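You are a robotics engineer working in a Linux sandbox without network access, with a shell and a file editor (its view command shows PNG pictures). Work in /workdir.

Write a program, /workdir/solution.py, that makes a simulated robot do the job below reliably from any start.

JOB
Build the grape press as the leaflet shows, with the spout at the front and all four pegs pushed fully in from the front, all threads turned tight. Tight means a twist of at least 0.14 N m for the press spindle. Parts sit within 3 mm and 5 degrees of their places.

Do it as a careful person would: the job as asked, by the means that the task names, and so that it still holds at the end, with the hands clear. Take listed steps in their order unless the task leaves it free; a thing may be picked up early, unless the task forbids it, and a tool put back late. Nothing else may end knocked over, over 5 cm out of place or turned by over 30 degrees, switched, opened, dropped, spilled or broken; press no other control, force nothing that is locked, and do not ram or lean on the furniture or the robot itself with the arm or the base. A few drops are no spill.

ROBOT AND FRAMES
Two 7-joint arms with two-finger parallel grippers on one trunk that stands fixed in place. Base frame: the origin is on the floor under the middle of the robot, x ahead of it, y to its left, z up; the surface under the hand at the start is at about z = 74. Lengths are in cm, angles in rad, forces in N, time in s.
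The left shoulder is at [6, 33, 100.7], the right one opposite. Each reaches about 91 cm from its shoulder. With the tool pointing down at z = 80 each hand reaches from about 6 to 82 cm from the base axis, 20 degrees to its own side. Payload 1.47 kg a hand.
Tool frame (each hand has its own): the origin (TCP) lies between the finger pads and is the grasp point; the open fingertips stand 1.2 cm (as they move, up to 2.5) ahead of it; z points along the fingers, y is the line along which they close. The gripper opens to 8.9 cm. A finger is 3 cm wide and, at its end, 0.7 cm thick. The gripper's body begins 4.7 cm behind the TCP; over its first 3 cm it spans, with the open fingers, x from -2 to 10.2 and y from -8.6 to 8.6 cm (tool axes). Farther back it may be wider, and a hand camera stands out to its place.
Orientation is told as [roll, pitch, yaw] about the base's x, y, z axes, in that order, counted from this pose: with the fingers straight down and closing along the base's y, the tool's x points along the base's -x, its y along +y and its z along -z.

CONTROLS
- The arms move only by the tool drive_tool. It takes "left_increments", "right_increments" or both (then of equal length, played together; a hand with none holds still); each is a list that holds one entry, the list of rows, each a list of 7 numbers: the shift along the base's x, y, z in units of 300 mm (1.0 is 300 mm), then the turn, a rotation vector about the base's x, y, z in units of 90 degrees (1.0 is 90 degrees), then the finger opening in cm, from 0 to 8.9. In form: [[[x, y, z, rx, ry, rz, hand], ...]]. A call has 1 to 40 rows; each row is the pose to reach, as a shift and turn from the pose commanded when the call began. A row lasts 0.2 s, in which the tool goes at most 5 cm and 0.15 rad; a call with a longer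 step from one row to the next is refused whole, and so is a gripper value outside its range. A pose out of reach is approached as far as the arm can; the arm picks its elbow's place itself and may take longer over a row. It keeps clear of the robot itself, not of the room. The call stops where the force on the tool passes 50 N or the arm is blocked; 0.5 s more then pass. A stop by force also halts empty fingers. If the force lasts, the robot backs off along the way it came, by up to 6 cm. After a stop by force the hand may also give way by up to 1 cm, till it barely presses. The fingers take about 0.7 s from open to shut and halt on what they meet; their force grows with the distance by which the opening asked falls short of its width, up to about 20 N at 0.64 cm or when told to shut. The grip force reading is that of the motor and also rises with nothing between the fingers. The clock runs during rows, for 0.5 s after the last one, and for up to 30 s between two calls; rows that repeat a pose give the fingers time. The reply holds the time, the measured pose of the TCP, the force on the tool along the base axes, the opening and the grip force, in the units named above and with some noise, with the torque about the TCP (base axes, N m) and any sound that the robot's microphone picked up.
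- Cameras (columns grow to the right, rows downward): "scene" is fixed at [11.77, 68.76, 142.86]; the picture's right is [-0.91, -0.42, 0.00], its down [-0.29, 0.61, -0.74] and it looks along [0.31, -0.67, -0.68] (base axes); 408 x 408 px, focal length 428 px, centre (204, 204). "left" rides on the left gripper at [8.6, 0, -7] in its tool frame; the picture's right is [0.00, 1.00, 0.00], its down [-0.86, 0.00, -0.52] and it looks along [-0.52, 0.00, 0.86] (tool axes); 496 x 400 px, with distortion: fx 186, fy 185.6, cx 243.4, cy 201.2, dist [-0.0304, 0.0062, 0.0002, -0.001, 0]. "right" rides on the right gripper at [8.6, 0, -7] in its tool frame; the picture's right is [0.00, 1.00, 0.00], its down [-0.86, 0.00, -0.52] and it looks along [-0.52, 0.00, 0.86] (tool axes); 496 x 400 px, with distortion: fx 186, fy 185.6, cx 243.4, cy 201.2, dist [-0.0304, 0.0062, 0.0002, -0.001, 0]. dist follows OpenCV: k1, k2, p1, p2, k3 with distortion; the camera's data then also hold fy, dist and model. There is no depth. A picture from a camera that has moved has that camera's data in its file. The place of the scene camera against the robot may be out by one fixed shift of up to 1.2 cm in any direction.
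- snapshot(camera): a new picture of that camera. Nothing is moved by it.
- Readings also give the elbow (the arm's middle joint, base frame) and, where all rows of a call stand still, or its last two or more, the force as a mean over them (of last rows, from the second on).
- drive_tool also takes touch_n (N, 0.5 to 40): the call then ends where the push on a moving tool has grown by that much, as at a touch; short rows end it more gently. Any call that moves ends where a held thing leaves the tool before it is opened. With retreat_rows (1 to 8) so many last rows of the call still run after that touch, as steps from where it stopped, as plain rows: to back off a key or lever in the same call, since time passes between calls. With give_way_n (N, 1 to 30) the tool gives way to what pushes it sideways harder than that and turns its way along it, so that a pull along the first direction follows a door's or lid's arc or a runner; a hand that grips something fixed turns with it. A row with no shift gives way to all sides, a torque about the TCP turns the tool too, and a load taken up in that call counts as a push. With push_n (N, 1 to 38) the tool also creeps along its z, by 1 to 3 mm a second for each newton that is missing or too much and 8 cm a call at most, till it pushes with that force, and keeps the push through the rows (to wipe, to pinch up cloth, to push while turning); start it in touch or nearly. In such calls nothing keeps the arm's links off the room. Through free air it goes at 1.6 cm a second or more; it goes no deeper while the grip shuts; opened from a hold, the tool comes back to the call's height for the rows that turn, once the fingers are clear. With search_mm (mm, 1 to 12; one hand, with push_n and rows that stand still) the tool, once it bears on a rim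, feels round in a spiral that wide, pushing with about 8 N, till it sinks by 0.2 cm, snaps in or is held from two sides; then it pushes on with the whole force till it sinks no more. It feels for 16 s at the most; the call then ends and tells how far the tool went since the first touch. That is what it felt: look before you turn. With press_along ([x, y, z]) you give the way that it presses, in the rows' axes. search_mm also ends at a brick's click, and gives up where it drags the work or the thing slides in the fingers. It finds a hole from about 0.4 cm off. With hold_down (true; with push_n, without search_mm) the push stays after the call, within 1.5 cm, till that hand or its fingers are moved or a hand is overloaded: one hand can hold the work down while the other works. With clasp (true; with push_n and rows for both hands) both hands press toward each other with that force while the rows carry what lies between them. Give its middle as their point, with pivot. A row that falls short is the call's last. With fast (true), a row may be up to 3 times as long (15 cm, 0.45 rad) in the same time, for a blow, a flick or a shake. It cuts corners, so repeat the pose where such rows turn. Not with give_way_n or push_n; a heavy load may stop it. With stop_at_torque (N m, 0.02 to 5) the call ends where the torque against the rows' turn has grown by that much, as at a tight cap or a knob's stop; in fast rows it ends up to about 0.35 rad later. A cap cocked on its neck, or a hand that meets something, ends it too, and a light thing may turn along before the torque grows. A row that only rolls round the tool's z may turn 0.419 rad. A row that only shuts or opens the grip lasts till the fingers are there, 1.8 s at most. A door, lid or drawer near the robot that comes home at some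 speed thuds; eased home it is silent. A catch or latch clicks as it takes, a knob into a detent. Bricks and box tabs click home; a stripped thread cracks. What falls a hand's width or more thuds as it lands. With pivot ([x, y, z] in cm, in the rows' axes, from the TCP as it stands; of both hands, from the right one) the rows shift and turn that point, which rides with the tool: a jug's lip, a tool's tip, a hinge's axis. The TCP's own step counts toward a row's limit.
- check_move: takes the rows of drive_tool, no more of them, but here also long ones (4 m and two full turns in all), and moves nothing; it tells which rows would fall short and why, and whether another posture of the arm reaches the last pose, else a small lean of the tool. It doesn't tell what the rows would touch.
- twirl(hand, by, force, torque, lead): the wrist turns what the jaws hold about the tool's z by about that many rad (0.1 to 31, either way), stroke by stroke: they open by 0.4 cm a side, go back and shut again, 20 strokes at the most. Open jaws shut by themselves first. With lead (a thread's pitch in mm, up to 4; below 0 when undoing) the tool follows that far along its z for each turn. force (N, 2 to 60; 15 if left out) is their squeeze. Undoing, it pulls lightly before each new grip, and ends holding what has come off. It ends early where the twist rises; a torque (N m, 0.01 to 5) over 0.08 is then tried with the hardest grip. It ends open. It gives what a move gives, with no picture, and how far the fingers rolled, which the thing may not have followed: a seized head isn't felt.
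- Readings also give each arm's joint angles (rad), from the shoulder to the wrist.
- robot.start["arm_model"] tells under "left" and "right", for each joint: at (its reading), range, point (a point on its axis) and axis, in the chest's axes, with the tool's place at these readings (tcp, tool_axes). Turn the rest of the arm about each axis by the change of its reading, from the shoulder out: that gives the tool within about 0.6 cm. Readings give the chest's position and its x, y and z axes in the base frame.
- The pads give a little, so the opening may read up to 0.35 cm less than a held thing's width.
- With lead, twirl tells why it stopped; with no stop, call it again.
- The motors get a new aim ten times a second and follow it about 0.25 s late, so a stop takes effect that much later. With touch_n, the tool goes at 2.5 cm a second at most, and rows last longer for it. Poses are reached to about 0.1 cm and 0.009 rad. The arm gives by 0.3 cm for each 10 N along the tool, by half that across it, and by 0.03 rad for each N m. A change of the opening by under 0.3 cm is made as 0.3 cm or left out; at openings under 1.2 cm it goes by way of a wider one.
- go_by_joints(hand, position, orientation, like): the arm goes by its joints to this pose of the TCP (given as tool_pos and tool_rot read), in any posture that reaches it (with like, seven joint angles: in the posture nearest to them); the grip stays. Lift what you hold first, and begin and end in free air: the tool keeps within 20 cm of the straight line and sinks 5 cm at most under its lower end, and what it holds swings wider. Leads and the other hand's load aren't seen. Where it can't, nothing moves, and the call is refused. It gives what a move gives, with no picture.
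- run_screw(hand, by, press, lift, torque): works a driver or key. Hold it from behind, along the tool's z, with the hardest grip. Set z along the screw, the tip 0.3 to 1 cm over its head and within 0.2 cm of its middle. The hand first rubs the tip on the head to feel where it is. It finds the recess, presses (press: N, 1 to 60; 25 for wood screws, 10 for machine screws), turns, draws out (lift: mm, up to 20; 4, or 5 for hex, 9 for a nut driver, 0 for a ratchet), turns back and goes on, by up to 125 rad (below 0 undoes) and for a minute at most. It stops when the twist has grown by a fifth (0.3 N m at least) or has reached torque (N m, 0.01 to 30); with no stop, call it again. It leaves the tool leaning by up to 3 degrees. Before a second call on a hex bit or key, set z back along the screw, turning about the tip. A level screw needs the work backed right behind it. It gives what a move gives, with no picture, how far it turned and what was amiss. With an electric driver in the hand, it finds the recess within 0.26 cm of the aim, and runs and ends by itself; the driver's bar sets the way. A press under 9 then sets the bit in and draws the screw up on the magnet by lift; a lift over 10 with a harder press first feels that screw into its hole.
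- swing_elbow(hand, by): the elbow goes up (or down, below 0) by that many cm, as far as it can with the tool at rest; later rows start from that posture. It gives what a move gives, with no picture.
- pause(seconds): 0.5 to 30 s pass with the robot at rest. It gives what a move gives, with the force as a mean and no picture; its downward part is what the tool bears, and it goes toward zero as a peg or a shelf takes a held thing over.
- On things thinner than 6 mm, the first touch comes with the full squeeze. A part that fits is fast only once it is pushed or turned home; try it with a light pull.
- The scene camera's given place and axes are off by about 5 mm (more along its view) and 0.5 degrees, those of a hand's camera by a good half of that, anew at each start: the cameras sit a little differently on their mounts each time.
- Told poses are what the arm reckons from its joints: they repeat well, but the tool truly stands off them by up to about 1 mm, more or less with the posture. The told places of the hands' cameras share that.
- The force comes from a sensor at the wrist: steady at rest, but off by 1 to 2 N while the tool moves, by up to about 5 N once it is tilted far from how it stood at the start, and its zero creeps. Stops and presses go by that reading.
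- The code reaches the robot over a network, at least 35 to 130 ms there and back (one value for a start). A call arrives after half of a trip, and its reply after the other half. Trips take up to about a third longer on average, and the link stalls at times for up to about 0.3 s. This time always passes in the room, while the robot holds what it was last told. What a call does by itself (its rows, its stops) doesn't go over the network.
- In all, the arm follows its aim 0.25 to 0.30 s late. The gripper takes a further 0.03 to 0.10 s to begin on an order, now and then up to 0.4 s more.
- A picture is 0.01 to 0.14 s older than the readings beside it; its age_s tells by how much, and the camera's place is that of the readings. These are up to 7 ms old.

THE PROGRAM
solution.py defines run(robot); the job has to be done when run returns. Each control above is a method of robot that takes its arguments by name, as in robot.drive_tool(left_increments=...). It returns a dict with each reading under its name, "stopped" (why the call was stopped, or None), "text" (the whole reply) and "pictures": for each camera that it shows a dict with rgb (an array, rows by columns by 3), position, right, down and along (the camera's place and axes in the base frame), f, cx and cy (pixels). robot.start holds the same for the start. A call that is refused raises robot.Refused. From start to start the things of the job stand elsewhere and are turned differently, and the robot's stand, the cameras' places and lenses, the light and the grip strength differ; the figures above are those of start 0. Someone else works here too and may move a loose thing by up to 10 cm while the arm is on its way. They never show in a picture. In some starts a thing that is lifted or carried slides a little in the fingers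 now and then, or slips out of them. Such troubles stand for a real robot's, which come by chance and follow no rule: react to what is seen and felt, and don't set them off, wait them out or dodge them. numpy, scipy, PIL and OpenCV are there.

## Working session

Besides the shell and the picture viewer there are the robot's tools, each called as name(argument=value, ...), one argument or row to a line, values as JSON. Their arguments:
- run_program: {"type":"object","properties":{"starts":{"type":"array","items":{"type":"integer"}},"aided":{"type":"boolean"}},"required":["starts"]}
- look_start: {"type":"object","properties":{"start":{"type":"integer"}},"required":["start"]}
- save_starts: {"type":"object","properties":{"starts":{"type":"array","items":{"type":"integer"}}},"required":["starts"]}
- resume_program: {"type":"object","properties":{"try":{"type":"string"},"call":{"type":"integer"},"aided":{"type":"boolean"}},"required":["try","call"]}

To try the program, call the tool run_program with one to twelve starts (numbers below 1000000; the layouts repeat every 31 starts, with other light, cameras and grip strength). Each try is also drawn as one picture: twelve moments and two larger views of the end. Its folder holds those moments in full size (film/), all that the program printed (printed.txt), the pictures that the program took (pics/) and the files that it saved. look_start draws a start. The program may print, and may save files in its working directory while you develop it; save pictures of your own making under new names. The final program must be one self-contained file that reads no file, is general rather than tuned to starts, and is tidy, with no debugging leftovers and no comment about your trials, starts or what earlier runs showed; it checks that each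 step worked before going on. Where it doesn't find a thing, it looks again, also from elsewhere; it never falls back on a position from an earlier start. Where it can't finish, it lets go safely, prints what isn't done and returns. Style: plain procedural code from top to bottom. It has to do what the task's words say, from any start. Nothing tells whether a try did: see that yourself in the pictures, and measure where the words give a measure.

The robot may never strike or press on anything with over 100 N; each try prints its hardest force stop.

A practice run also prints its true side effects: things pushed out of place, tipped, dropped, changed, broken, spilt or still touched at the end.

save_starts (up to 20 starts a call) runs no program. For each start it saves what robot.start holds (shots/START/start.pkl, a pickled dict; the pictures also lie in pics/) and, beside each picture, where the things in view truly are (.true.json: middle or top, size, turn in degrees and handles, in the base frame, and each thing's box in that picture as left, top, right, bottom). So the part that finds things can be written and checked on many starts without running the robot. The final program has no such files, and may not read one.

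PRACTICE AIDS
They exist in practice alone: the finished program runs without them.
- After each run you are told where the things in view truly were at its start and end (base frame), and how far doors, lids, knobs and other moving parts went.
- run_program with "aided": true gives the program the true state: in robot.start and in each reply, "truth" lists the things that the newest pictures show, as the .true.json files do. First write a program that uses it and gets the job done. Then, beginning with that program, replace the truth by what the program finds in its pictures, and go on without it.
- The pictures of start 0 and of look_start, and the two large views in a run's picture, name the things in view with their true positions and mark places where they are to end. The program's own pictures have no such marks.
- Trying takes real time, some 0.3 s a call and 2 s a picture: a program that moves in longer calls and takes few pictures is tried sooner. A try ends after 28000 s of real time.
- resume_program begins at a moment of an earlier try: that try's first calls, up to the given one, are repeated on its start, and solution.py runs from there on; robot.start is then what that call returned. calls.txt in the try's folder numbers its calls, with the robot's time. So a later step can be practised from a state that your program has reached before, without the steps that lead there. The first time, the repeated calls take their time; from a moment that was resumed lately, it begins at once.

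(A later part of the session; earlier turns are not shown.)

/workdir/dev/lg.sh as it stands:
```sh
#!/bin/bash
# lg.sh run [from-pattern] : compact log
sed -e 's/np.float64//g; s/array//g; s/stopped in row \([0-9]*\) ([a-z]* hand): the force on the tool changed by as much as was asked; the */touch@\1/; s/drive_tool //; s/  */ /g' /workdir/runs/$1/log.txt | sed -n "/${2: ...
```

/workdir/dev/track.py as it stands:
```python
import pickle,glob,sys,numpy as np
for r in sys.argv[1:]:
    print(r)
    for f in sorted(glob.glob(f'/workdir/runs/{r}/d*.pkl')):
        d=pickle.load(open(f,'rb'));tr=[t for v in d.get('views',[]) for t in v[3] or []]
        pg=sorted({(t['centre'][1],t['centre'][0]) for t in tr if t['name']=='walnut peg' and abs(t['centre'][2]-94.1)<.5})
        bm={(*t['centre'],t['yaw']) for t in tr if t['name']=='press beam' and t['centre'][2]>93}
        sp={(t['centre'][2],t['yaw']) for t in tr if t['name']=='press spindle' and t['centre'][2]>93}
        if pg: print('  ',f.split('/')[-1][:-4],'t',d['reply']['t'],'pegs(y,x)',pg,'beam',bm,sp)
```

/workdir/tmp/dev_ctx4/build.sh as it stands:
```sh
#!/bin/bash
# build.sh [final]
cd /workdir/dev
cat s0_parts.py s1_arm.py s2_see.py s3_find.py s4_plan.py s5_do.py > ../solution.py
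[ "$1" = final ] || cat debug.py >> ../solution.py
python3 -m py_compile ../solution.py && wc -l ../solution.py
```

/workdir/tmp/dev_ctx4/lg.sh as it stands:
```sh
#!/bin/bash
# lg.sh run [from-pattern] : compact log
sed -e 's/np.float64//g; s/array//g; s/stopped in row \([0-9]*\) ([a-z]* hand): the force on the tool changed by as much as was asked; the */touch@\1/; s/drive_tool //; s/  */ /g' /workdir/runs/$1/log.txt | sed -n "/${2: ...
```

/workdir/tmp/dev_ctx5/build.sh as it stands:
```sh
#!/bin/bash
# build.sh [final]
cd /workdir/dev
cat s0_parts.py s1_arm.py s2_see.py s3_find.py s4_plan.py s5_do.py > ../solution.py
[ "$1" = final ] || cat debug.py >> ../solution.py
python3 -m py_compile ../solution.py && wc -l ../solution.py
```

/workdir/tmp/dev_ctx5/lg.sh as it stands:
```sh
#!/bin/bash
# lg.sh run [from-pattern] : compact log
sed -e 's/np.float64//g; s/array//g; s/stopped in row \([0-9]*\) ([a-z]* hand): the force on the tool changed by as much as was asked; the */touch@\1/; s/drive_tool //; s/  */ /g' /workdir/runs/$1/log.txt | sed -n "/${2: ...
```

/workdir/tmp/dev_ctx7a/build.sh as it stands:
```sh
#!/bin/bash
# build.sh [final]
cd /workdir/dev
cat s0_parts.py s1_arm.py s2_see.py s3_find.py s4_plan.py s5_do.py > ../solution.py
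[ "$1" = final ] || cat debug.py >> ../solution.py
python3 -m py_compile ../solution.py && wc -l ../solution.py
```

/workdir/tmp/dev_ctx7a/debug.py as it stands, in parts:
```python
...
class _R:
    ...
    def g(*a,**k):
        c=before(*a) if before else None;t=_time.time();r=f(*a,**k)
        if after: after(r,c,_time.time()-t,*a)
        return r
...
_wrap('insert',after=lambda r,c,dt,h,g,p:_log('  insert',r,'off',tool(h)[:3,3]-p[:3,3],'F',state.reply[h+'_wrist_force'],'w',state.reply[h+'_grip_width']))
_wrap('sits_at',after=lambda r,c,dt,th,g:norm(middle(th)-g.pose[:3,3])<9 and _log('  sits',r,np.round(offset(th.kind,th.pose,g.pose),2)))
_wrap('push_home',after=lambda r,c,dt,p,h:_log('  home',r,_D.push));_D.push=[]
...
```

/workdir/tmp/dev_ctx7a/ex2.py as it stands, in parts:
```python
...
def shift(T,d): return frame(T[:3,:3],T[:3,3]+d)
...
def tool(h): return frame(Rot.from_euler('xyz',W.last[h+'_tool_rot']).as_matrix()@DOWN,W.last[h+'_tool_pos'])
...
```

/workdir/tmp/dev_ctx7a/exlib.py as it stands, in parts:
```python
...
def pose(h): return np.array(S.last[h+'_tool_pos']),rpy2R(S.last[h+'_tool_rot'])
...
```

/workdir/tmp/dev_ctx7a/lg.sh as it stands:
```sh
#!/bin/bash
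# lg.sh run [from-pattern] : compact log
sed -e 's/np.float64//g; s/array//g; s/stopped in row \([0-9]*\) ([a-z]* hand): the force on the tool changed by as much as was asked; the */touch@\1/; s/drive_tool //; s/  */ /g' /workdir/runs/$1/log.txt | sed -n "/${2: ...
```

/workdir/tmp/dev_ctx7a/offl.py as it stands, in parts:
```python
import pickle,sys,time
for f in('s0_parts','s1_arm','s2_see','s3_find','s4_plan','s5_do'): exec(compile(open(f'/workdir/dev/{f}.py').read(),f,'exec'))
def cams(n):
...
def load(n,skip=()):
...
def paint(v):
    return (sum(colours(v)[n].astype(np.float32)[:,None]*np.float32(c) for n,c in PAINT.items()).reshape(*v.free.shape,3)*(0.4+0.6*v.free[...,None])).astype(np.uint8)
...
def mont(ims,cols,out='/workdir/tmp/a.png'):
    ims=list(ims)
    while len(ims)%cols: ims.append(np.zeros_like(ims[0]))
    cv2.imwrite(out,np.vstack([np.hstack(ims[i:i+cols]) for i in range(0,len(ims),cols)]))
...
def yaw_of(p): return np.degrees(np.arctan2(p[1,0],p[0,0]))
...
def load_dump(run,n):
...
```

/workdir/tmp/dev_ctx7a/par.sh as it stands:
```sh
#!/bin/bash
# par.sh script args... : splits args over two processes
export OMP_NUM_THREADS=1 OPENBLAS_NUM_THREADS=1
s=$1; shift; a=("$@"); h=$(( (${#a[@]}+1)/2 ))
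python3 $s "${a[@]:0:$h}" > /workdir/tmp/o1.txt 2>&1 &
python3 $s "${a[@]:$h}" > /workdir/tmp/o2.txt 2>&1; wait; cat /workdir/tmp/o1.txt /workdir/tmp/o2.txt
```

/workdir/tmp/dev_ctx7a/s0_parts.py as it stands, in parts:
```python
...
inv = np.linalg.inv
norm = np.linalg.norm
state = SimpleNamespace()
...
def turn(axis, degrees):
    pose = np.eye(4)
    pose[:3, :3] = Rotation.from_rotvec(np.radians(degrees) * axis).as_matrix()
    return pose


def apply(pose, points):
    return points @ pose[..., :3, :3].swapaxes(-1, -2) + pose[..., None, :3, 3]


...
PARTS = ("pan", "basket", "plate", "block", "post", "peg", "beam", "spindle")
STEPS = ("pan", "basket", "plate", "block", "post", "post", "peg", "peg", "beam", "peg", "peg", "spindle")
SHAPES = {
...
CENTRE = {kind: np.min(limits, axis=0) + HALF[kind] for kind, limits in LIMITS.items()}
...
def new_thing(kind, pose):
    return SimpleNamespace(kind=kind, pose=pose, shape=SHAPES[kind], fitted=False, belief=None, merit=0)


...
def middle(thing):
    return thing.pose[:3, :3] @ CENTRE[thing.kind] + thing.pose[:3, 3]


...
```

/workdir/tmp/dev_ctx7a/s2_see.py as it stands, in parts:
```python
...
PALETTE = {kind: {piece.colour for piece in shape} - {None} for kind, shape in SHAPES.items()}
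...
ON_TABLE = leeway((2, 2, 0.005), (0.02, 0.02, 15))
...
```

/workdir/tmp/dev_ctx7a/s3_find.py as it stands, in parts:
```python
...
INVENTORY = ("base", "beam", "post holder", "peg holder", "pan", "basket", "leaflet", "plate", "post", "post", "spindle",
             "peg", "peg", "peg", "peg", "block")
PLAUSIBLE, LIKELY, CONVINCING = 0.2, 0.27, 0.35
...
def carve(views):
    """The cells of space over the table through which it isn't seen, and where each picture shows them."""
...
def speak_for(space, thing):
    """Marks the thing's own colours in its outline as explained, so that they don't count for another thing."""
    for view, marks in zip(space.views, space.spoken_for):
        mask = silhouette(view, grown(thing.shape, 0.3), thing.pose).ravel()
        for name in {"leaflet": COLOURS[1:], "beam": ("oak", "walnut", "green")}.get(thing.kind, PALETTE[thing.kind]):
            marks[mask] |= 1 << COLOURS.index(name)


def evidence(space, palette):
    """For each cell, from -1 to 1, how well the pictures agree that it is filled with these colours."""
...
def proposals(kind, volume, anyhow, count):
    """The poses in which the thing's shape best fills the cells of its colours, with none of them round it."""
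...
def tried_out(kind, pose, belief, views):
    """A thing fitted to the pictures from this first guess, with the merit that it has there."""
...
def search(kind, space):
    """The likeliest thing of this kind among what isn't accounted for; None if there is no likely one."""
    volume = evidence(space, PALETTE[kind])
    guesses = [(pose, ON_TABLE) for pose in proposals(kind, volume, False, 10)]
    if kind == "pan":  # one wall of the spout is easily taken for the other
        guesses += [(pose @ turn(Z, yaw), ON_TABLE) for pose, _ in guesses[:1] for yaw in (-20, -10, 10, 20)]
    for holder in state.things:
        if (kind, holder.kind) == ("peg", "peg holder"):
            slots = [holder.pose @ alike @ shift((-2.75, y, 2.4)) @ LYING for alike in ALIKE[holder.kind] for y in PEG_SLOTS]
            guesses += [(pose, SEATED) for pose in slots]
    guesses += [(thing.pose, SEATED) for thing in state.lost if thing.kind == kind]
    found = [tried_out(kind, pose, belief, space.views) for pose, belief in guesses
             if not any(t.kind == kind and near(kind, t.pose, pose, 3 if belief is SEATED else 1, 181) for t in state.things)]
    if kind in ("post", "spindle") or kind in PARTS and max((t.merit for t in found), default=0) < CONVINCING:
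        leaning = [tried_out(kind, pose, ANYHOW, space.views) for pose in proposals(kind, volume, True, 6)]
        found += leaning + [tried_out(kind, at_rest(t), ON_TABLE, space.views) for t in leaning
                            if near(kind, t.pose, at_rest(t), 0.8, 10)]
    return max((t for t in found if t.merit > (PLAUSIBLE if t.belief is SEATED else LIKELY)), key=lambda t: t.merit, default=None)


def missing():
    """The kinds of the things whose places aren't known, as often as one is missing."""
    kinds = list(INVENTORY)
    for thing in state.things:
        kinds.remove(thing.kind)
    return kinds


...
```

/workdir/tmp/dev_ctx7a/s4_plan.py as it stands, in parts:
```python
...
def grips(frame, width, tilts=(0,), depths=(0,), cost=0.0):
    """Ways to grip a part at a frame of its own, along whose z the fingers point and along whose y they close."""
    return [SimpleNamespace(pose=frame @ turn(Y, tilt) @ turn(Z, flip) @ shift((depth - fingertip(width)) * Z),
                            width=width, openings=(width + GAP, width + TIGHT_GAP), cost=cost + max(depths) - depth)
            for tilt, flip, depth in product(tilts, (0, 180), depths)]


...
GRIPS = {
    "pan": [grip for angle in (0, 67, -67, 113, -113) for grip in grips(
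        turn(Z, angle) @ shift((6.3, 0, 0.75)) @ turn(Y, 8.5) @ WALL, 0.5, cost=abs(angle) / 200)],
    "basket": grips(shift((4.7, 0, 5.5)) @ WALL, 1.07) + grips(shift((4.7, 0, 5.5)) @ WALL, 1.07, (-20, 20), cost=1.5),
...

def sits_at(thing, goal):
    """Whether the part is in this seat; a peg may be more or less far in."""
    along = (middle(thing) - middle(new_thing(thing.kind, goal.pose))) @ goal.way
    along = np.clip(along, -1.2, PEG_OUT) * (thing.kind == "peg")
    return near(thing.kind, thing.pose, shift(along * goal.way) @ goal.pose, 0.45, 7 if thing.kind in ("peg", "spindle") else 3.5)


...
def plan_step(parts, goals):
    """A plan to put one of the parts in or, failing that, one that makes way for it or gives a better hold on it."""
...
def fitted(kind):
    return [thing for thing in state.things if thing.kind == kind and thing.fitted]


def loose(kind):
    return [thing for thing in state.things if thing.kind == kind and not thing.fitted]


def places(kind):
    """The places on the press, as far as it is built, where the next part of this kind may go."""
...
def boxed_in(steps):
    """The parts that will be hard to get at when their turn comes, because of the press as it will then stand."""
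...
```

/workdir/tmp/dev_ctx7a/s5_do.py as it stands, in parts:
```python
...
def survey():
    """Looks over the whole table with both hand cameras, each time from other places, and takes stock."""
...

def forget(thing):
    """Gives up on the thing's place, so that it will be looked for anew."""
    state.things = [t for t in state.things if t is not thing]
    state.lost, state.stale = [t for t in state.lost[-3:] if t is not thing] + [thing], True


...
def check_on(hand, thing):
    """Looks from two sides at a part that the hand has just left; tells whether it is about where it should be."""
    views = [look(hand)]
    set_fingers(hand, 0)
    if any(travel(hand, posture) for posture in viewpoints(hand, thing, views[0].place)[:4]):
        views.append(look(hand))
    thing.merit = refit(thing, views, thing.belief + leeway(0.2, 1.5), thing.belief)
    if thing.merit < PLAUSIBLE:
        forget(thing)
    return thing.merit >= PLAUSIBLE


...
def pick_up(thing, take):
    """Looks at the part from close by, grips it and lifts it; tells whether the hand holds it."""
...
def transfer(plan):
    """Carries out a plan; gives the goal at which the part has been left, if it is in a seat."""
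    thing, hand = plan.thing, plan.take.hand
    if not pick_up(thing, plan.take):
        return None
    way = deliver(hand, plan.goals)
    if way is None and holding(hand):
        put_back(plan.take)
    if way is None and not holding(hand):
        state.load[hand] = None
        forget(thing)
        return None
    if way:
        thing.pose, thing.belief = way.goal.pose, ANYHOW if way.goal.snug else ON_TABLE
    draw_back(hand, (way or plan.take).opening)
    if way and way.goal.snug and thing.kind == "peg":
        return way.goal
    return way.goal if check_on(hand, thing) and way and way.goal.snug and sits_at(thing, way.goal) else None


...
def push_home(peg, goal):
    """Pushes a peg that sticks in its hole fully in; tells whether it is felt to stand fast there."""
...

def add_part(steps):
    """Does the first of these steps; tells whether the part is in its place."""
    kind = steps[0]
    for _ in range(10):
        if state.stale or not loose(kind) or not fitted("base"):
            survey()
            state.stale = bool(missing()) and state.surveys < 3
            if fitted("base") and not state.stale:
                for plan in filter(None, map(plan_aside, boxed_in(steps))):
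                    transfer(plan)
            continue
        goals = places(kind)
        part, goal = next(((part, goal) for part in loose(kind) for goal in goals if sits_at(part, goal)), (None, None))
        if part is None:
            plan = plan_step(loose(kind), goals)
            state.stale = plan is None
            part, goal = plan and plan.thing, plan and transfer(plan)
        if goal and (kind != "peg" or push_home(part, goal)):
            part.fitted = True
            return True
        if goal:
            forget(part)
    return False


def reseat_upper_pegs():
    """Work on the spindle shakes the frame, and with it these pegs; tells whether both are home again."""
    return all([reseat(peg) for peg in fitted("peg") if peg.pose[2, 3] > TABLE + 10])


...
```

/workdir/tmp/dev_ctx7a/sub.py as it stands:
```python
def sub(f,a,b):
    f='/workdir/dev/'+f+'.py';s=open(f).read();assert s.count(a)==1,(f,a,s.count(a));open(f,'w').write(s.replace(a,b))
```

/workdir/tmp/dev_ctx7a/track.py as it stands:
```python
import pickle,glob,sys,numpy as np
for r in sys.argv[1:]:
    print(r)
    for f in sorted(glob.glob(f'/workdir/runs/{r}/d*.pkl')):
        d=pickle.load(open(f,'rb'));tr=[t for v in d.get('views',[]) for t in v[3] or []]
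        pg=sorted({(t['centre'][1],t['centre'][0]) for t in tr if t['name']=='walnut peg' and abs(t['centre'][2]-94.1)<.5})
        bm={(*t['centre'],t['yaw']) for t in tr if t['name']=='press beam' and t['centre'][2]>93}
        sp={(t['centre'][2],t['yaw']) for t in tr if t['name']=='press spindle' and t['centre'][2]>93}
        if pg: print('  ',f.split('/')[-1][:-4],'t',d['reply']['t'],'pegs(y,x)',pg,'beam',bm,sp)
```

```bash
cd /workdir; dev/lg.sh 030_start3 "c412" 190 | head -42; echo ======; dev/lg.sh 030_start11 "PLAN block" 190 | head -40; echo =====;  dev/lg.sh 030_start12 . 190 | head -14
```

```text
 642 c412 fit#49 beam m0.49 moved [0.12 0.17 0.12] [-0.3 0.3 0.2] err[0.01 0.09 0.04] t0
 642 c412 home True ['|', (0.74, -23.2), (0.61, -3.9)]
 642 c412 PLAN peg 1s ('peg', ([34., 43., 77.]), 'right', (1.7), 'tilt30 dir105 cam[1. 0.3 0. ]', 'tilt0 dir-3 cam[ 1. -0. 0.]', '')
 653 c419 fit#50 peg m0.54 moved [ 0.01 0.15 -0.02] [-0.1 0.3 -0.6] err[-0.07 -0.11 -0.02] t90
 659 c423 INHAND#51 grip [ 0.17 -0.13 -0.38] tilt 94/89
 661 c424 pick peg True w 1.81
 661 c425 INHAND#52 lift [ 0.28 -0.06 -0.38] tilt 94/89
 668 c430 INHAND#53 hover [ 0.18 -0. -0.36] tilt 94/89
 671 c432 feel 2.94 [-1.2, 0.2, -0.6]
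 674 c435 feel 2.93 [-0.7, 0.3, -0.7]
 678 c438 feel 2.94 [-0.7, 0.1, -0.4]
 682 c441 feel 2.90 [-1.1, 0.0, -0.5]
 686 c444 feel 2.91 [-1.0, 0.2, -0.5]
 689 c447 feel 2.91 [-1.1, 0.1, -0.7]
 693 c450 feel 2.84 [-1.1, 0.1, -0.6]
 694 c451 insert False off [-3.79 -0.06 0.48] F [0.0, 0.7, -0.3] w 1.78
 695 c452 PUT BACK
 707 c457 feel -0.46 [-1.1, 0.4, 1.0]
 719 c467 fit#54 peg m0.52 moved [ 0.2 -0.32 -0.11] [-0.2 0.6 -0.2] err[-0.06 -0.02 -0.13] t90
 719 c467 PLAN peg 1s ('peg', ([35., 43., 76.]), 'right', (2.2), 'tilt30 dir106 cam[-1. -0.3 -0. ]', 'tilt0 dir-3 cam[-1. 0. -0.]', '')
 725 c471 fit#55 peg m0.53 moved [0.04 0.18 0.06] [-0. 0.1 0.2] err[-0.02 0.15 -0.07] t90
 730 c475 INHAND#56 grip [-0.08 0.07 -0.23] tilt 90/90
 732 c476 pick peg True w 1.78
 732 c477 INHAND#57 lift [-0.02 0.09 -0.22] tilt 91/90
 738 c482 INHAND#58 hover [-0.04 0.02 -0.23] tilt 91/89
 744 c484 feel 0.11 [-0.7, -0.4, -0.4]
 744 c484 insert True off [-0.11 0.01 -0.03] F [-0.7, -0.4, -0.4] w 1.78
 772 c500 fit#59 beam m0.47 moved [-0.03 0.06 -0.01] [ 0.1 -0.1 -0.1] err[-0.02 0.05 0.03] t0
 772 c500 home True ['|', (0.58, -5.0), (0.6, -5.5)]
 772 c500 PLAN spindle 1s ('spindle', ([40., 8., 75.]), 'right', (3.1), 'tilt7 dir-44 cam[-0.5 0.9 -0.1]', 'tilt90 dir-8 cam[-0. -0. -1.]', '')
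 778 c505 fit#60 spindle m0.44 moved [ 0.15 0.03 -0.19] [-0.1 0.6 0.5] err[ 0.1 -0.08 -0.13] t84
 783 c509 INHAND#61 grip [ 0.1 0.03 -0.18] tilt 84/83
 785 c510 pick spindle True w 2.04
 785 c511 INHAND#62 lift [ 0.11 -0.04 -0.15] tilt 85/84
 791 c517 INHAND#63 hover [ 0.14 -0.03 -0.2 ] tilt 1/0
 796 c519 feel 0.16 [0.7, -0.8, -0.8]
 796 c519 insert True off [ 0.04 -0.1 0.16] F [0.7, -0.8, -0.8] w 2.04
 804 c526 fit#64 spindle m0.39 moved [-0.06 0. 0.12] [ 0.4 0.4 -0.5] err[0.02 0.05 0.17] t0
 804 c526 sits True [0.14 0.75]
 815 c532 reseat True ['|', (0.21, -0.7)]
 829 c539 reseat True ['|', (0.2, -0.5)]
 846 c549 fit#65 spindle m0.52 moved [-0.06 -0.13 -0.17] [ 1. -0.5 -0.3] err[-0.04 -0.08 -0. ] t0
======
 273 c183 PLAN block 1s ('block', ([ 47., -16., 75.]), 'right', (0.4), 'tilt0 dir-74 cam[-0.5 0.9 -0. ]', 'tilt0 dir52 cam[-0.7 0.7 0. ]', '')
 292 c194 fit#17 block m0.61 moved [ 0.05 -0.01 -0. ] [-0. -0. 0.] err[ 0.07 -0.02 -0.03] t0
 297 c198 INHAND#18 grip [-4.98 -1.46 -0.06] tilt 0/0
 300 c200 pick block False w 5.79
 401 c278 STOCK#19 19 16s missing [] beam[44. 49.]0.57 post holder[54. 32.]0.80 peg holder[35. 33.]0.70 leaflet[76. -0.]0.61 post[32. 11.]0.53 post[51. 14.]0.42 spindle[67. 34.]0.62 peg[33. 
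 401 c278 PLAN block 1s ('block', ([ 48., -21., 75.]), 'right', (0.5), 'tilt0 dir-40 cam[-0.3 0.9 -0. ]', 'tilt0 dir52 cam[-0.7 0.7 0. ]', '')
 420 c283 fit#20 block m0.58 moved [ 0.07 -0.03 0. ] [-0. -0. 0.] err[ 0.04 0.04 -0.03] t0
 426 c287 INHAND#21 grip [-0.01 -0.01 -0.02] tilt 0/0
 427 c288 pick block True w 4.19
 427 c289 INHAND#22 lift [ 0.07 -0.01 -0.07] tilt 1/0
 431 c292 INHAND#23 hover [ 0.02 -0.07 0.04] tilt 0/0
 436 c294 feel -0.01 [0.4, -0.1, 0.8]
 436 c294 insert True off [-0.01 0.04 -0.01] F [0.4, -0.1, 0.8] w 4.19
 444 c301 fit#24 block m0.59 moved [ 0.03 0.06 -0.04] [-0.4 -0.7 -0. ] err[ 0.06 0.01 -0.07] t0
 444 c301 sits True [0.08 0.84]
 444 c301 sits False [ 6.9 66.31]
 444 c301 PLAN post 4s ('post', ([51., 14., 84.]), 'right', (0.5), 'tilt0 dir140 cam[ 0.4 -0.9 -0. ]', 'tilt0 dir52 cam[ 1. -0. 0.]', '')
 456 c308 fit#25 post m0.45 moved [-0.05 -0.06 -0. ] [0. 0. 0.1] err[-0.06 -0.04 -0. ] t0
 461 c312 INHAND#26 grip [-0.08 0.07 0.01] tilt 0/1
 463 c313 pick post True w 3.6
 463 c314 INHAND#27 lift [-0.1 0.05 0.01] tilt 1/0
 467 c318 INHAND#28 hover [-0.11 0.02 -0.02] tilt 0/0
 474 c320 feel -0.00 [0.5, -0.4, 0.1]
 474 c320 insert True off [ 0.04 -0.03 -0. ] F [0.5, -0.4, 0.1] w 3.6
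 482 c328 fit#29 post m0.39 moved [-0.04 -0.05 0.02] [ 0.2 0.4 -0.6] err[-0.03 -0.02 0.02] t0
 482 c328 sits True [0.06 0.72]
 482 c328 PLAN post 2s ('post', ([32., 11., 76.]), 'left', (2.2), 'tilt30 dir51 cam[-0.5 -0.7 -0.5]', 'tilt60 dir-0 cam[ 0.5 -0. 0.9]', '')
 504 c340 fit#30 post m0.47 moved [ 0.14 0.13 -0. ] [-0. 0. 0.4] err[ 0.07 0.11 -0. ] t90
 509 c344 INHAND#31 grip [ 0.12 0.06 -0.04] tilt 90/90
 510 c345 pick post True w 3.6
 510 c346 INHAND#32 lift [ 0.11 0.03 -0.09] tilt 90/90
 521 c354 INHAND#33 hover [ 0.04 0. -0.07] tilt 180/0
 528 c356 feel -0.01 [0.5, -1.6, 0.2]
 528 c356 insert True off [-0.01 -0.01 -0.01] F [0.5, -1.6, 0.2] w 3.6
 539 c365 fit#34 post m0.38 moved [ 0. -0.03 0.01] [-0.3 -0.1 -0.6] 
 539 c365 sits True [0.03 0.7 ]
 539 c365 PLAN peg 5s ('peg', ([34., 30., 77.]), 'right', (1.9), 'tilt23 dir52 cam[1. 0.1 0.3]', 'tilt33 dir-62 cam[1. 0.1 0.2]', '')
 563 c376 fit#35 peg m0.57 moved [-0.05 -0.08 0.02] [ 0. -0. 0.2] 
 570 c381 pick peg True w 1.79
 581 c389 feel 0.04 [0.0, -0.5, -0.1]
=====
 123 c91 STOCK#1 20 187s missing [] base[55. -2.]0.60 beam[51. 33.]0.61 post holder[65. 30.]0.80 peg holder[38. 27.]0.74 pan[ 44. -36.]0.81 basket[ 66. -23.]0.55 leaflet[83. -6.]0.60 plate[ 
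 123 c91 BOXED ['spindle']
 162 c97 fit#2 spindle m0.57 moved [ 0.23 0.2 -0. ] [-0. 0. -0.3] err[0.13 0.05 0.05] t0
 168 c101 INHAND#3 grip [-0.13 -0.08 -0.04] tilt 0/0
 168 c102 ~ {} stopped in row 4 (right hand): the held thing left the tool; the commanded pose is now the ['stopped in row 4 (right hand): the held thing left the tool; the commanded pose is
 170 c102 pick spindle True w 0.0
 170 c103 INHAND#4 lift [-0.24 -0.02 3.98] tilt 0/0
 170 c103 FORGET spindle [59. 8. 79.]
 275 c181 STOCK#5 19 12s missing [] beam[51. 33.]0.61 post holder[65. 30.]0.80 peg holder[38. 27.]0.74 pan[ 44. -36.]0.81 basket[ 66. -23.]0.55 leaflet[83. -6.]0.60 plate[ 66. -38.]0.66 post
 275 c181 BOXED ['spindle']
 297 c187 fit#6 spindle m0.58 moved [ 0.09 0.04 -0.11] [-0.2 0.4 -0.4] err[ 0.13 0. -0.21] t0
 302 c191 INHAND#7 grip [-0.11 -0.12 -0.2 ] tilt 1/1
 304 c192 pick spindle True w 3.19
 304 c193 INHAND#8 lift [-0.06 -0.12 -0.12] tilt 1/1
```

```bash
cd /workdir; grep -h "sits" runs/030_*/log.txt runs/025_*/log.txt | awk '{print $4,$5,$6,$7}' | sort | awk '{printf "%s; ", $0}' | cut -c1-3500; echo; cat > tmp/n3.py <<'E'
exec(open('/workdir/dev/offl.py').read())
import os
for run in sorted(glob.glob('/workdir/runs/030_*'))+sorted(glob.glob('/workdir/runs/025_*')):
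    run=os.path.basename(run)
    for f in glob.glob(f'/workdir/runs/{run}/d*_hover_pan.pkl'):
        d=pickle.load(open(f,'rb'));state.reply=d['reply'];h=d['views'][0][0];t=[t for t in d['views'][0][3] if t['name']=='must pan'][0]
        th=new_thing('pan',d['end']);e=(t['centre']-middle(th))@th.pose[:3,:3];g=apply(inv(th.pose),tool(h)[:3,3])[0];r=np.r_[g[:2]/norm(g[:2]),0]
        print(run,'radial %.2f'%(e@r),'tang %.2f'%(e@np.cross(Z,r)),'ang %.0f'%np.degrees(np.arctan2(g[1],g[0])),t['yaw']+90-yaw_of(th.pose),t['size'],CENTRE['pan'],d['reply'][h+'_grip_width'])
E
python3 tmp/n3.py
```

```text
False [ 6.83 13.9; False [ 6.9 66.31]; True [0.02 0.22] ; True [0.02 0.31] ; True [0.03 0.7 ]; True [0.04 0.28] ; True [0.04 0.51] ; True [0.04 0.64] ; True [0.04 0.68] ; True [0.05 0.04] ; True [0.05 0.15] ; True [0.05 0.21] ; True [0.05 0.31] ; True [0.05 0.43] ; True [0.05 0.57] ; True [0.05 0.58] ; True [0.05 1.09] ; True [0.06 0.37] ; True [0.06 0.52] ; True [0.06 0.52] ; True [0.06 0.72] ; True [0.06 1.22] ; True [0.07 0.17] ; True [0.07 0.28] ; True [0.07 0.46] ; True [0.07 0.47] ; True [0.07 0.8 ]; True [0.07 0.95] ; True [0.08 0.14] ; True [0.08 0.22] ; True [0.08 0.28] ; True [0.08 0.34] ; True [0.08 0.39] ; True [0.08 0.42] ; True [0.08 0.44] ; True [0.08 0.52] ; True [0.08 0.64] ; True [0.08 0.66] ; True [0.08 0.66] ; True [0.08 0.73] ; True [0.08 0.76] ; True [0.08 0.81] ; True [0.08 0.82] ; True [0.08 0.84] ; True [0.08 1.16] ; True [0.08 1.29] ; True [0.09 0.17] ; True [0.09 0.21] ; True [0.09 0.26] ; True [0.09 0.34] ; True [0.09 0.35] ; True [0.09 0.39] ; True [0.09 0.55] ; True [0.09 0.66] ; True [0.09 0.85] ; True [0.09 0.88] ; True [0.09 1.18] ; True [0.1 0.11] ; True [0.1 0.11] ; True [0.1 0.13] ; True [0.1 0.26] ; True [0.1 0.42] ; True [0.1 0.48] ; True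 [0.1 1.01] ; True [0.11 0.59] ; True [0.11 0.76] ; True [0.12 0.29] ; True [0.12 0.4 ]; True [0.12 0.42] ; True [0.12 0.59] ; True [0.12 0.67] ; True [0.12 1.57] ; True [0.13 0.17] ; True [0.13 0.45] ; True [0.13 0.71] ; True [0.13 0.89] ; True [0.13 0.91] ; True [0.13 0.92] ; True [0.14 0.37] ; True [0.14 0.49] ; True [0.14 0.55] ; True [0.14 0.57] ; True [0.14 0.71] ; True [0.14 0.75] ; True [0.14 0.83] ; True [0.15 0.4 ]; True [0.15 0.72] ; True [0.15 0.72] ; True [0.15 0.83] ; True [0.15 0.88] ; True [0.15 1.02] ; True [0.15 1.02] ; True [0.15 1.06] ; True [0.16 0.35] ; True [0.16 0.56] ; True [0.16 0.68] ; True [0.16 0.84] ; True [0.16 1.15] ; True [0.17 0.33] ; True [0.17 0.43] ; True [0.17 0.76] ; True [0.17 0.94] ; True [0.17 1.06] ; True [0.18 0.29] ; True [0.18 0.38] ; True [0.18 0.43] ; True [0.18 0.83] ; True [0.19 0.49] ; True [0.19 0.69] ; True [0.19 0.8 ]; True [0.19 0.99] ; True [0.19 1.34] ; True [0.19 2.19] ; True [0.21 0.21] ; True [0.21 0.52] ; True [0.21 0.92] ; True [0.21 1.7 ]; True [0.22 0.14] ; True [0.22 0.88] ; True [0.22 0.91] ; True [0.23 0.6 ]; True [0.23 1.08] ; True [0.25 1.11] ; True [0.26 3.1 ]; True [0.27 1.14] ; True [0.29 0.39] ; True [0.29 1.48] ; 

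030_start10 radial 0.10 tang -0.22 ang -67 0.9904696217521576 [13.2, 15.7, 2.0] [-1.3  0.   1. ] 0.55
030_start11 radial 0.15 tang -0.16 ang -67 0.2769485193175653 [13.2, 15.7, 2.0] [-1.3  0.   1. ] 0.56
030_start12 radial 0.08 tang 0.15 ang 67 1.2048167635393479 [13.2, 15.7, 2.0] [-1.3  0.   1. ] 0.52
030_start13 radial 0.23 tang 0.00 ang 0 -0.2404752660620539 [13.2, 15.7, 2.0] [-1.3  0.   1. ] 0.43
030_start14 radial 0.10 tang -0.15 ang 0 3.1264499079772556 [13.2, 15.7, 2.0] [-1.3  0.   1. ] 0.47
030_start3 radial 0.16 tang -0.14 ang -67 1.2768868128143285 [13.2, 15.7, 2.0] [-1.3  0.   1. ] 0.55
030_start7 radial 0.16 tang -0.05 ang 0 0.18355695359158605 [13.2, 15.7, 2.0] [-1.3  0.   1. ] 0.44
030_start8 radial 0.15 tang 0.05 ang -0 1.2178977281249719 [13.2, 15.7, 2.0] [-1.3  0.   1. ] 0.48
025_start0 radial 0.17 tang -0.10 ang -0 0.9883303849477003 [13.2, 15.7, 2.0] [-1.3  0.   1. ] 0.48
025_start1 radial 0.17 tang -0.05 ang -0 0.06877666066667004 [13.2, 15.7, 2.0] [-1.3  0.   1. ] 0.44
025_start2 radial 0.03 tang 0.05 ang 0 -0.011669615052307708 [13.2, 15.7, 2.0] [-1.3  0.   1. ] 0.44
025_start3 radial 0.18 tang -0.16 ang -67 1.2196177000525286 [13.2, 15.7, 2.0] [-1.3  0.   1. ] 0.55
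025_start4 radial 0.13 tang -0.09 ang -67 -0.0328573406407601 [13.2, 15.7, 2.0] [-1.3  0.   1. ] 0.57
025_start5 radial 0.05 tang -0.01 ang -0 0.2175135030000319 [13.2, 15.7, 2.0] [-1.3  0.   1. ] 0.45
025_start6 radial 0.10 tang -0.21 ang -67 -0.1239725062141897 [13.2, 15.7, 2.0] [-1.3  0.   1. ] 0.53
025_start9 radial 0.07 tang 0.17 ang 0 -1.7824864969999767 [13.2, 15.7, 2.0] [-1.3  0.   1. ] 0.48
```

```bash
cd /workdir; cat > tmp/n4.py <<'E'
exec(open('/workdir/dev/offl.py').read())
d,V,_=load_dump('030_start10',1)
print([t for v in V for t in v.truth or [] if 'leaf' in t['name']][:1], state.table[:,0].max(0),state.table[:,0].min(0),[(c.kind,middle(c)) for c in state.clutter])
sp=carve(V)
cl=state.clutter;state.clutter=[]
for t in state.things:
    if INVENTORY.index(t.kind)<INVENTORY.index('leaflet'): speak_for(sp,t)
state.things=[t for t in state.things if INVENTORY.index(t.kind)<INVENTORY.index('leaflet')]
vol=evidence(sp,PALETTE['leaflet']);P=proposals('leaflet',vol,False,10)
for p in P:
    t=tried_out('leaflet',p,ON_TABLE,V);print(p[:3,3],yaw_of(p),t.pose[:3,3],yaw_of(t.pose),t.merit)
mont([np.hstack([v.rgb[:,:,::-1],paint(v)]) for v in (V[3],V[6],V[7],V[13],V[16],V[17])],2)
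E
python3 tmp/n4.py
```

```text
[{'name': 'press leaflet', 'centre': [88.2, -11.4, 87.3], 'size': [42.0, 19.3, 26.5], 'yaw': -89.0, 'tilt': 0, 'foot_top_z': [74.0, 100.5]}] [95.75 55.25] [ 30.25 -79.75] [('dish', array([90.92, 41.79, 76.2 ])), ('jug', array([ 90.54, -67.43,  82.  ]))]
[ 84.86 -13.17  74.  ] -5.0 [ 84.75 -12.82  74.  ] -5.164959182992781 0.18295905130456114
[ 84.85 -11.25  74.  ] 0.0 [ 84.9  -11.33  74.  ] -1.6515679451802538 0.1891686997610826
[ 84.91 -15.06  74.  ] 20.0 [ 84.3  -15.08  74.  ] 18.995083897822397 0.1878105271733091
[ 81.87 -11.91  74.  ] 10.0 [ 81.57 -11.8   74.  ] 10.176543188256735 0.19395509896533694
[ 82.88 -13.98  74.  ] 15.000000000000002 [ 82.44 -13.36  74.  ] 14.788317312562029 0.1940481760131468
[ 83.88 -15.48  74.  ] 15.000000000000002 [ 83.24 -15.36  74.  ] 15.917227483309937 0.18846062421268053
[ 82.88 -11.48  74.  ] 15.000000000000002 [ 82.72 -12.    74.  ] 14.46904330197949 0.18732278643235892
[ 85.87 -14.59  74.  ] -10.0 [ 86.27 -15.26  74.  ] -10.279028852190574 0.18485659631826887
[ 81.87 -15.41  74.  ] 10.0 [ 81.75 -14.91  74.  ] 10.213903289318825 0.2191548052402129
[ 83.87 -11.91  74.  ] 10.0 [ 83.35 -11.34  74.  ] 11.546134619120668 0.19056372809166747
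```

View /workdir/tmp/a.png

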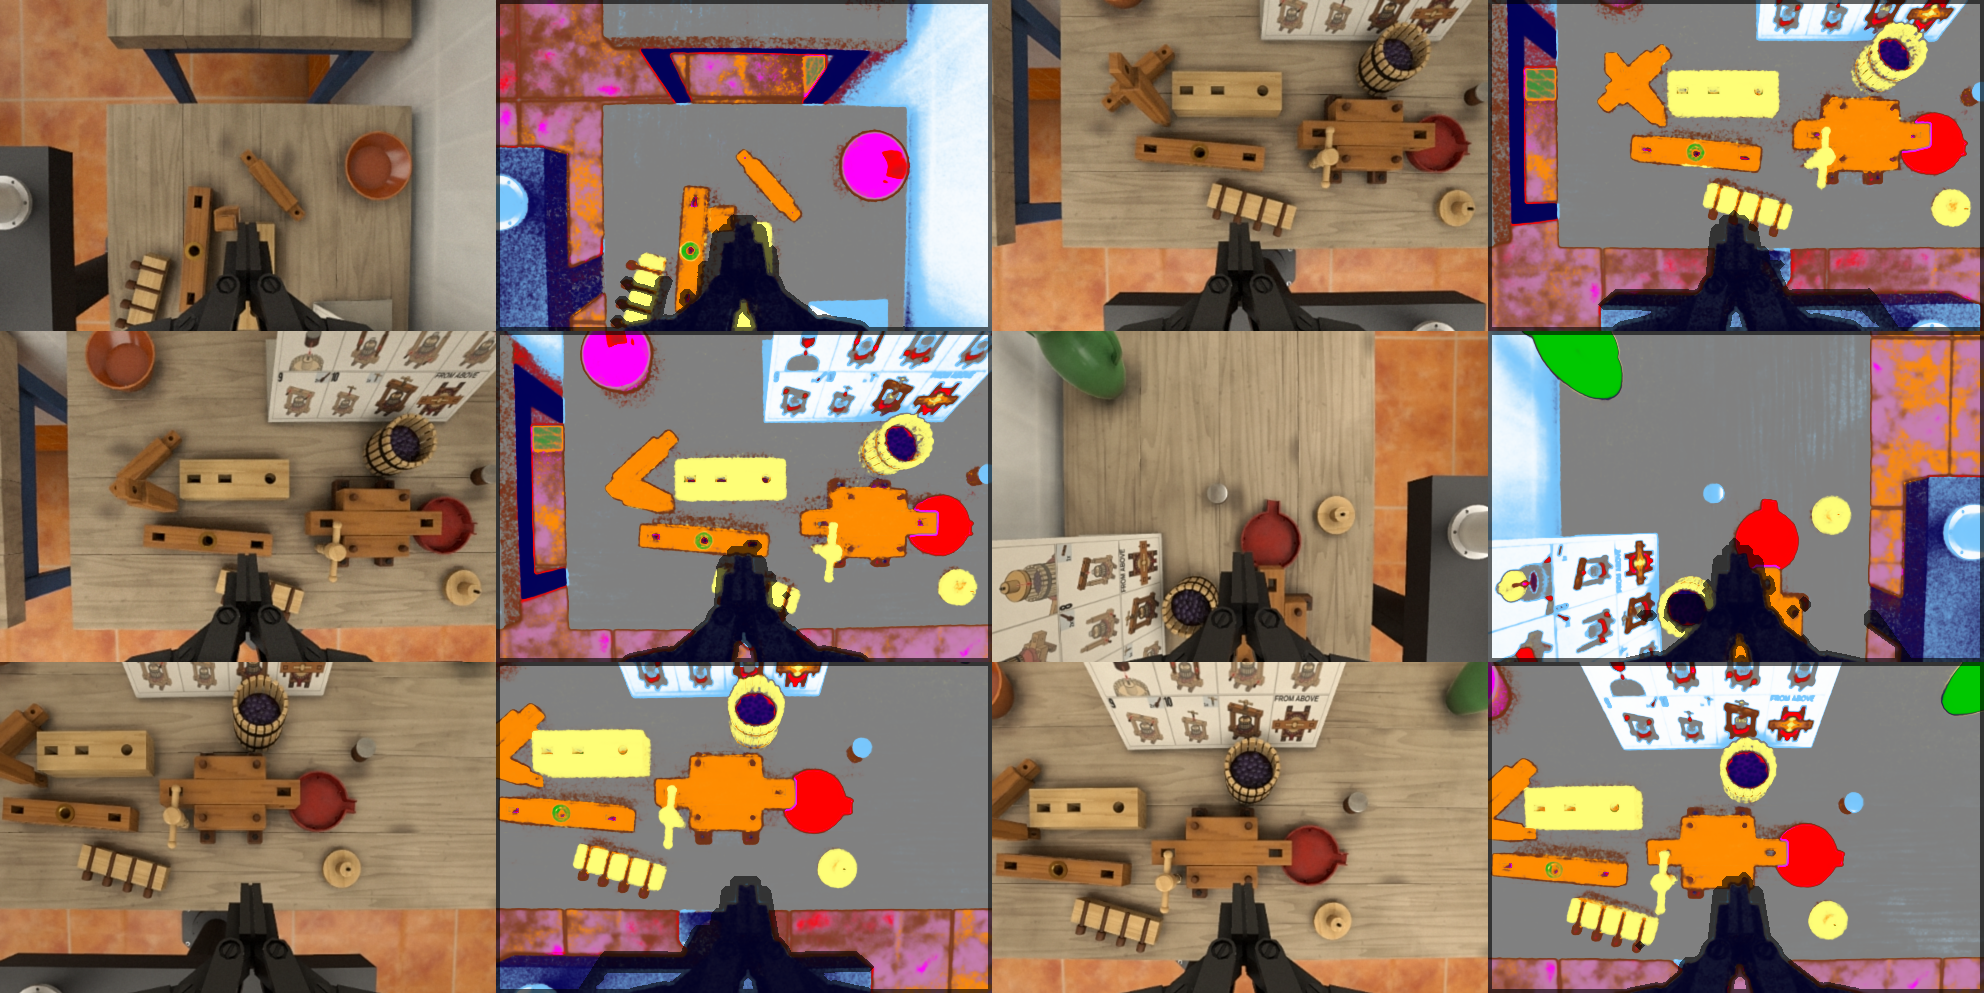

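```bash
cd /workdir; for n in 3 7 8 10 11 12 13 14; do echo "== $n"; dev/lg.sh 030_start$n "PLAN spindle" 190 | grep -E "stroke|torque" | tail -4 | cut -d' ' -f3- | sed -e 's/stopped in row/@/; s/ hand): the torque grew by the amount asked; the commanded pose is//' | cut -c1-130; python3 dev/track.py 030_start$n | grep spindle | sed -n '4,5p;$p' | awk '{print $1,$(NF-1),$NF}' | tr '\n' ' '; echo; done
```

```text
== 3
c602 stroke False idle 0.02 [-0.18, 0.07, 0.05] z 101.58 J7 -1.127
c610 ~ {'push_n': 4, 'stop_at_torque': 0.08} @ 16 (left [] F [[-0.2, 0.2, 1.3]]
c612 ~ {'stop_at_torque': 0.07999999999999999} @ 3 (left n [] F [[0.0, 1.0, 0.3]]
c612 stroke True idle 0.03 [-0.16, 0.0, 0.13] z 101.03 J7 -1.614
d063_hover_spindle {(103.5, 89.0)} d064_fit_spindle {(99.1, 89.0)} d072_fit_spindle {(96.7, -94.0)} 
== 7
stroke False idle 0.0 [0.06, 0.05, 0.03] z 101.47 J7 2.466
~ {'push_n': 4, 'stop_at_torque': 0.08} @ 16 (right [] F [[-1.0, -0.7, 1.6]]
~ {'stop_at_torque': 0.39} @ 29 (right [] F [[-0.4, -0.6, 0.1]]
stroke True idle 0.0 [0.1, -0.05, 0.1] z 101.02 J7 2.679
d072_hover_spindle {(103.9, 69.0)} d073_fit_spindle {(99.1, 72.0)} d081_fit_spindle {(96.7, -110.0)} 
== 8
stroke False idle -0.02 [0.17, -0.01, 0.01] z 101.64 J7 -0.525
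~ {'push_n': 4, 'stop_at_torque': 0.08} @ 16 (left [] F [[-0.8, -1.6, 0.3]]
~ {'stop_at_torque': 0.37} @ 31 (left [] F [[-0.7, -1.5, -0.5]]
stroke True idle -0.02 [0.22, -0.08, 0.09] z 101.2 J7 -0.822
d063_hover_spindle {(103.7, 119.0)} d064_fit_spindle {(99.1, 119.0)} d072_fit_spindle {(96.7, -61.0)} 
== 10
stroke False idle 0.0 [-0.11, -0.05, -0.01] z 101.53 J7 0.426
~ {'push_n': 4, 'stop_at_torque': 0.08} @ 16 (right [] F [[-0.2, 0.8, 2.3]]
~ {'stop_at_torque': 0.4} @ 29 (right [] F [[-0.3, 0.8, 1.1]]
stroke True idle 0.01 [-0.1, -0.06, 0.13] z 101.3 J7 0.698
d065_hover_spindle {(103.6, 180.0)} d066_fit_spindle {(99.1, 180.0)} d074_fit_spindle {(96.7, 0.0)} 
== 11
stroke False idle 0.02 [-0.17, 0.1, 0.03] z 101.6 J7 1.834
~ {'push_n': 4, 'stop_at_torque': 0.08} @ 16 (right [] F [[-0.5, 0.5, 1.5]]
~ {'stop_at_torque': 0.4} @ 26 (right [] F [[0.2, 0.3, 0.0]]
stroke True idle 0.01 [-0.03, 0.01, 0.14] z 101.28 J7 2.044
d061_hover_spindle {(103.5, 119.0)} d062_fit_spindle {(99.2, 120.0)} d070_fit_spindle {(96.7, -61.0)} 
== 12
stroke False idle 0.0 [-0.02, 0.1, 0.03] z 101.5 J7 2.686
~ {'push_n': 4, 'stop_at_torque': 0.08} @ 16 (right [] F [[-0.3, 0.1, 0.3]]
~ {'stop_at_torque': 0.32} @ 23 (right [] F [[-0.1, -0.1, -0.5]]
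stroke True idle 0.01 [-0.01, -0.03, 0.03] z 101.15 J7 2.681
d067_hover_spindle {(103.7, 60.0)} d068_fit_spindle {(99.2, 60.0)} d076_fit_spindle {(96.7, -123.0)} 
== 13
c584 stroke False idle -0.03 [-0.02, 0.03, 0.01] z 101.49 J7 2.126
c592 ~ {'push_n': 4, 'stop_at_torque': 0.08} @ 16 (right [] F [[-0.4, 0.0, 1.1]]
c593 ~ {'stop_at_torque': 0.4} @ 29 (right [] F [[-0.2, -0.4, 0.1]]
c593 stroke True idle -0.01 [0.04, -0.05, 0.1] z 101.14 J7 2.367
d058_hover_spindle {(103.8, 90.0)} d059_fit_spindle {(99.1, 90.0)} d067_fit_spindle {(96.7, -90.0)} 
== 14
c564 stroke False idle 0.0 [0.11, 0.05, 0.02] z 101.46 J7 -1.011
c572 ~ {'push_n': 4, 'stop_at_torque': 0.08} @ 16 (left [] F [[-0.1, 0.1, 0.8]]
c573 ~ {'stop_at_torque': 0.37} @ 27 (left [] F [[0.1, -0.5, -0.7]]
c573 stroke True idle -0.01 [0.08, 0.0, 0.12] z 101.13 J7 -1.258
d058_hover_spindle {(103.6, 90.0)} d059_fit_spindle {(99.1, 90.0)} d067_fit_spindle {(96.7, -90.0)} 
```

```bash
cd /workdir/dev; python3 - <<'E'
exec(open('/workdir/dev/sub.py').read())
sub('s4_plan','''(0, 67, -67, 113, -113) for grip in grips(
        turn(Z, angle) @ shift((6.3, 0, 0.75))''','''(0, 68.5, -68.5, 112, -112) for grip in grips(
        turn(Z, angle) @ shift((6.17, 0, 0.75))''')
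sub('s4_plan','''def sits_at(thing, goal):
    """Whether the part is in this seat; a peg may be more or less far in."""''','''def sits_at(thing, goal, slack):
    """Whether the part is in this seat, within the slack; a peg may be more or less far in."""''')
sub('s4_plan','''goal.pose, 0.45, 7 if''','''goal.pose, slack, 7 if''')
sub('s3_find','''    for holder in state.things:
''','''    if kind == "leaflet":  # all the space that it hides looks like paper
        guesses += [(shift(-ahead * X) @ pose, ON_TABLE) for pose, _ in guesses[:4] for ahead in (1.5, 3, 4.5, 6)]
    for holder in state.things:
''')
sub('s5_do','''    """Looks from two sides at a part that the hand has just left; tells whether it is about where it should be."""''','''    """Looks from two sides at a part that the hand has just left, to see where it has come to rest."""''')
sub('s5_do','''        forget(thing)
    return thing.merit >= PLAUSIBLE
''','''        forget(thing)
''')
sub('s5_do','''    """Carries out a plan; gives the goal at which the part has been left, if it is in a seat."""''','''    """Carries out a plan, and notes where the part is afterwards. A peg in its hole is later checked by feel."""''')
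sub('s5_do','''    if not pick_up(thing, plan.take):
        return None''','''    if not pick_up(thing, plan.take):
        return''')
sub('s5_do','''        forget(thing)
        return None
    if way:''','''        forget(thing)
        return
    if way:''')
sub('s5_do','''    if way and way.goal.snug and thing.kind == "peg":
        return way.goal
    return way.goal if check_on(hand, thing) and way and way.goal.snug and sits_at(thing, way.goal) else None
''','''    if not (way and way.goal.snug and thing.kind == "peg"):
        check_on(hand, thing)
''')
sub('s5_do','''    for _ in range(10):
        if state.stale or''','''    for attempt in range(14):
        if state.stale or''')
sub('s5_do','''        goals = places(kind)
        part, goal = next(((part, goal) for part in loose(kind) for goal in goals if sits_at(part, goal)), (None, None))
        if part is None:
            plan = plan_step(loose(kind), goals)
            state.stale = plan is None
            part, goal = plan and plan.thing, plan and transfer(plan)
        if goal and (kind != "peg" or push_home(part, goal)):
            part.fitted = True
            return True
        if goal:
            forget(part)
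    return False
''','''        goals, slack = places(kind), 0.28 if kind in STACKED and attempt < 5 else 0.45
        part, goal = next((pair for pair in product(loose(kind), goals) if sits_at(*pair, slack)), (None, None))
        if part is None:
            plan = plan_step(loose(kind), goals)
            state.stale = plan is None
            if plan:
                transfer(plan)
        elif kind != "peg" or push_home(part, goal):
            part.fitted = True
            return True
        else:
            forget(part)
    return False
''')
sub('s0_parts','''STEPS = (''','''STACKED = PARTS[:4]  # these have play in their seats
STEPS = (''')
s=open('debug.py').read().replace("lambda r,c,dt,th,g:norm(middle(th)-g.pose[:3,3])<9","lambda r,c,dt,th,g,s:norm(middle(th)-g.pose[:3,3])<6");open('debug.py','w').write(s)
E
cat > ../tmp/n4.py <<'E'
exec(open('/workdir/dev/offl.py').read())
for run in sys.argv[1:]:
    d,V,_=load_dump(run,1)
    tr=[t for v in V for t in v.truth or [] if 'leaf' in t['name']][:1]
    sp=carve(V);state.clutter=[]
    state.things=[t for t in state.things if INVENTORY.index(t.kind)<INVENTORY.index('leaflet')]
    for t in state.things: speak_for(sp,t)
    t=search('leaflet',sp);print(run,t and (t.pose[:2,3],round(yaw_of(t.pose),1),round(t.merit,2)),[(x['centre'],x['yaw']) for x in tr],flush=True)
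E
cd ..; dev/par.sh tmp/n4.py 030_start10 030_start3 030_start7 030_start8 030_start11 030_start12 030_start13 030_start14 025_start0 025_start1 025_start2 025_start4
```

```text
030_start10 (array([ 78.85, -11.67]), np.float64(1.0), np.float64(0.63)) [([88.2, -11.4, 87.3], -89.0)]
030_start3 (array([79.77, 18.32]), np.float64(-1.9), np.float64(0.67)) [([89.1, 18.1, 87.3], -92.0)]
030_start7 (array([75.99, -2.48]), np.float64(-0.4), np.float64(0.66)) [([85.3, -2.5, 87.3], -90.0)]
030_start8 (array([69.07,  5.47]), np.float64(-2.5), np.float64(0.63)) [([78.6, 5.0, 87.3], -93.0)]
030_start11 (array([68.95, -0.11]), np.float64(-0.8), np.float64(0.62)) [([78.4, -0.3, 87.3], -91.0)]
030_start12 (array([76.4 , -6.29]), np.float64(2.5), np.float64(0.6)) [([85.7, -5.8, 87.3], -88.0)]
030_start13 (array([71.93, -6.97]), np.float64(0.0), np.float64(0.66)) [([81.4, -7.0, 87.3], -90.0)]
030_start14 (array([68.3 ,  0.53]), np.float64(2.5), np.float64(0.61)) [([77.8, 1.0, 87.3], -87.0)]
025_start0 (array([ 75.49, -11.16]), np.float64(-2.0), np.float64(0.64)) [([84.9, -11.4, 87.3], -92.0)]
025_start1 (array([67.24, -6.9 ]), np.float64(2.1), np.float64(0.6)) [([76.7, -6.5, 87.3], -88.0)]
025_start2 (array([ 63.68, -19.96]), np.float64(5.2), np.float64(0.59)) [([73.1, -19.1, 87.3], -85.0)]
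025_start4 (array([75.33,  1.93]), np.float64(-2.3), np.float64(0.64)) [([84.7, 1.5, 87.3], -92.0)]
```

```bash
cd /workdir/dev; python3 - <<'E'
s=open('s5_do.py').read()
a=s.index('def add_part(steps):');b=s.index('def reseat_upper_pegs')
s=s[:a]+'''def add_part(steps):
    """Does the first of these steps; tells whether the part is in its place."""
    kind = steps[0]
    for attempt in range(14):
        goals = places(kind) if fitted("base") else []
        slack = 0.28 if kind in STACKED and attempt < 5 else 0.45
        part, goal = next((pair for pair in product(loose(kind), goals) if sits_at(*pair, slack)), (None, None))
        if part:
            part.fitted = kind != "peg" or push_home(part, goal)
            if part.fitted:
                return True
            forget(part)
        elif state.stale or not loose(kind) or not goals:
            survey()
            state.stale = bool(missing()) and state.surveys < 3
            if fitted("base") and not state.stale:
                for plan in filter(None, map(plan_aside, boxed_in(steps))):
                    transfer(plan)
        else:
            plan = plan_step(loose(kind), goals)
            state.stale = plan is None
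            if plan:
                transfer(plan)
    return False


'''+s[b:]
open('s5_do.py','w').write(s)
E
./build.sh
```

```text
1777 ../solution.py
```

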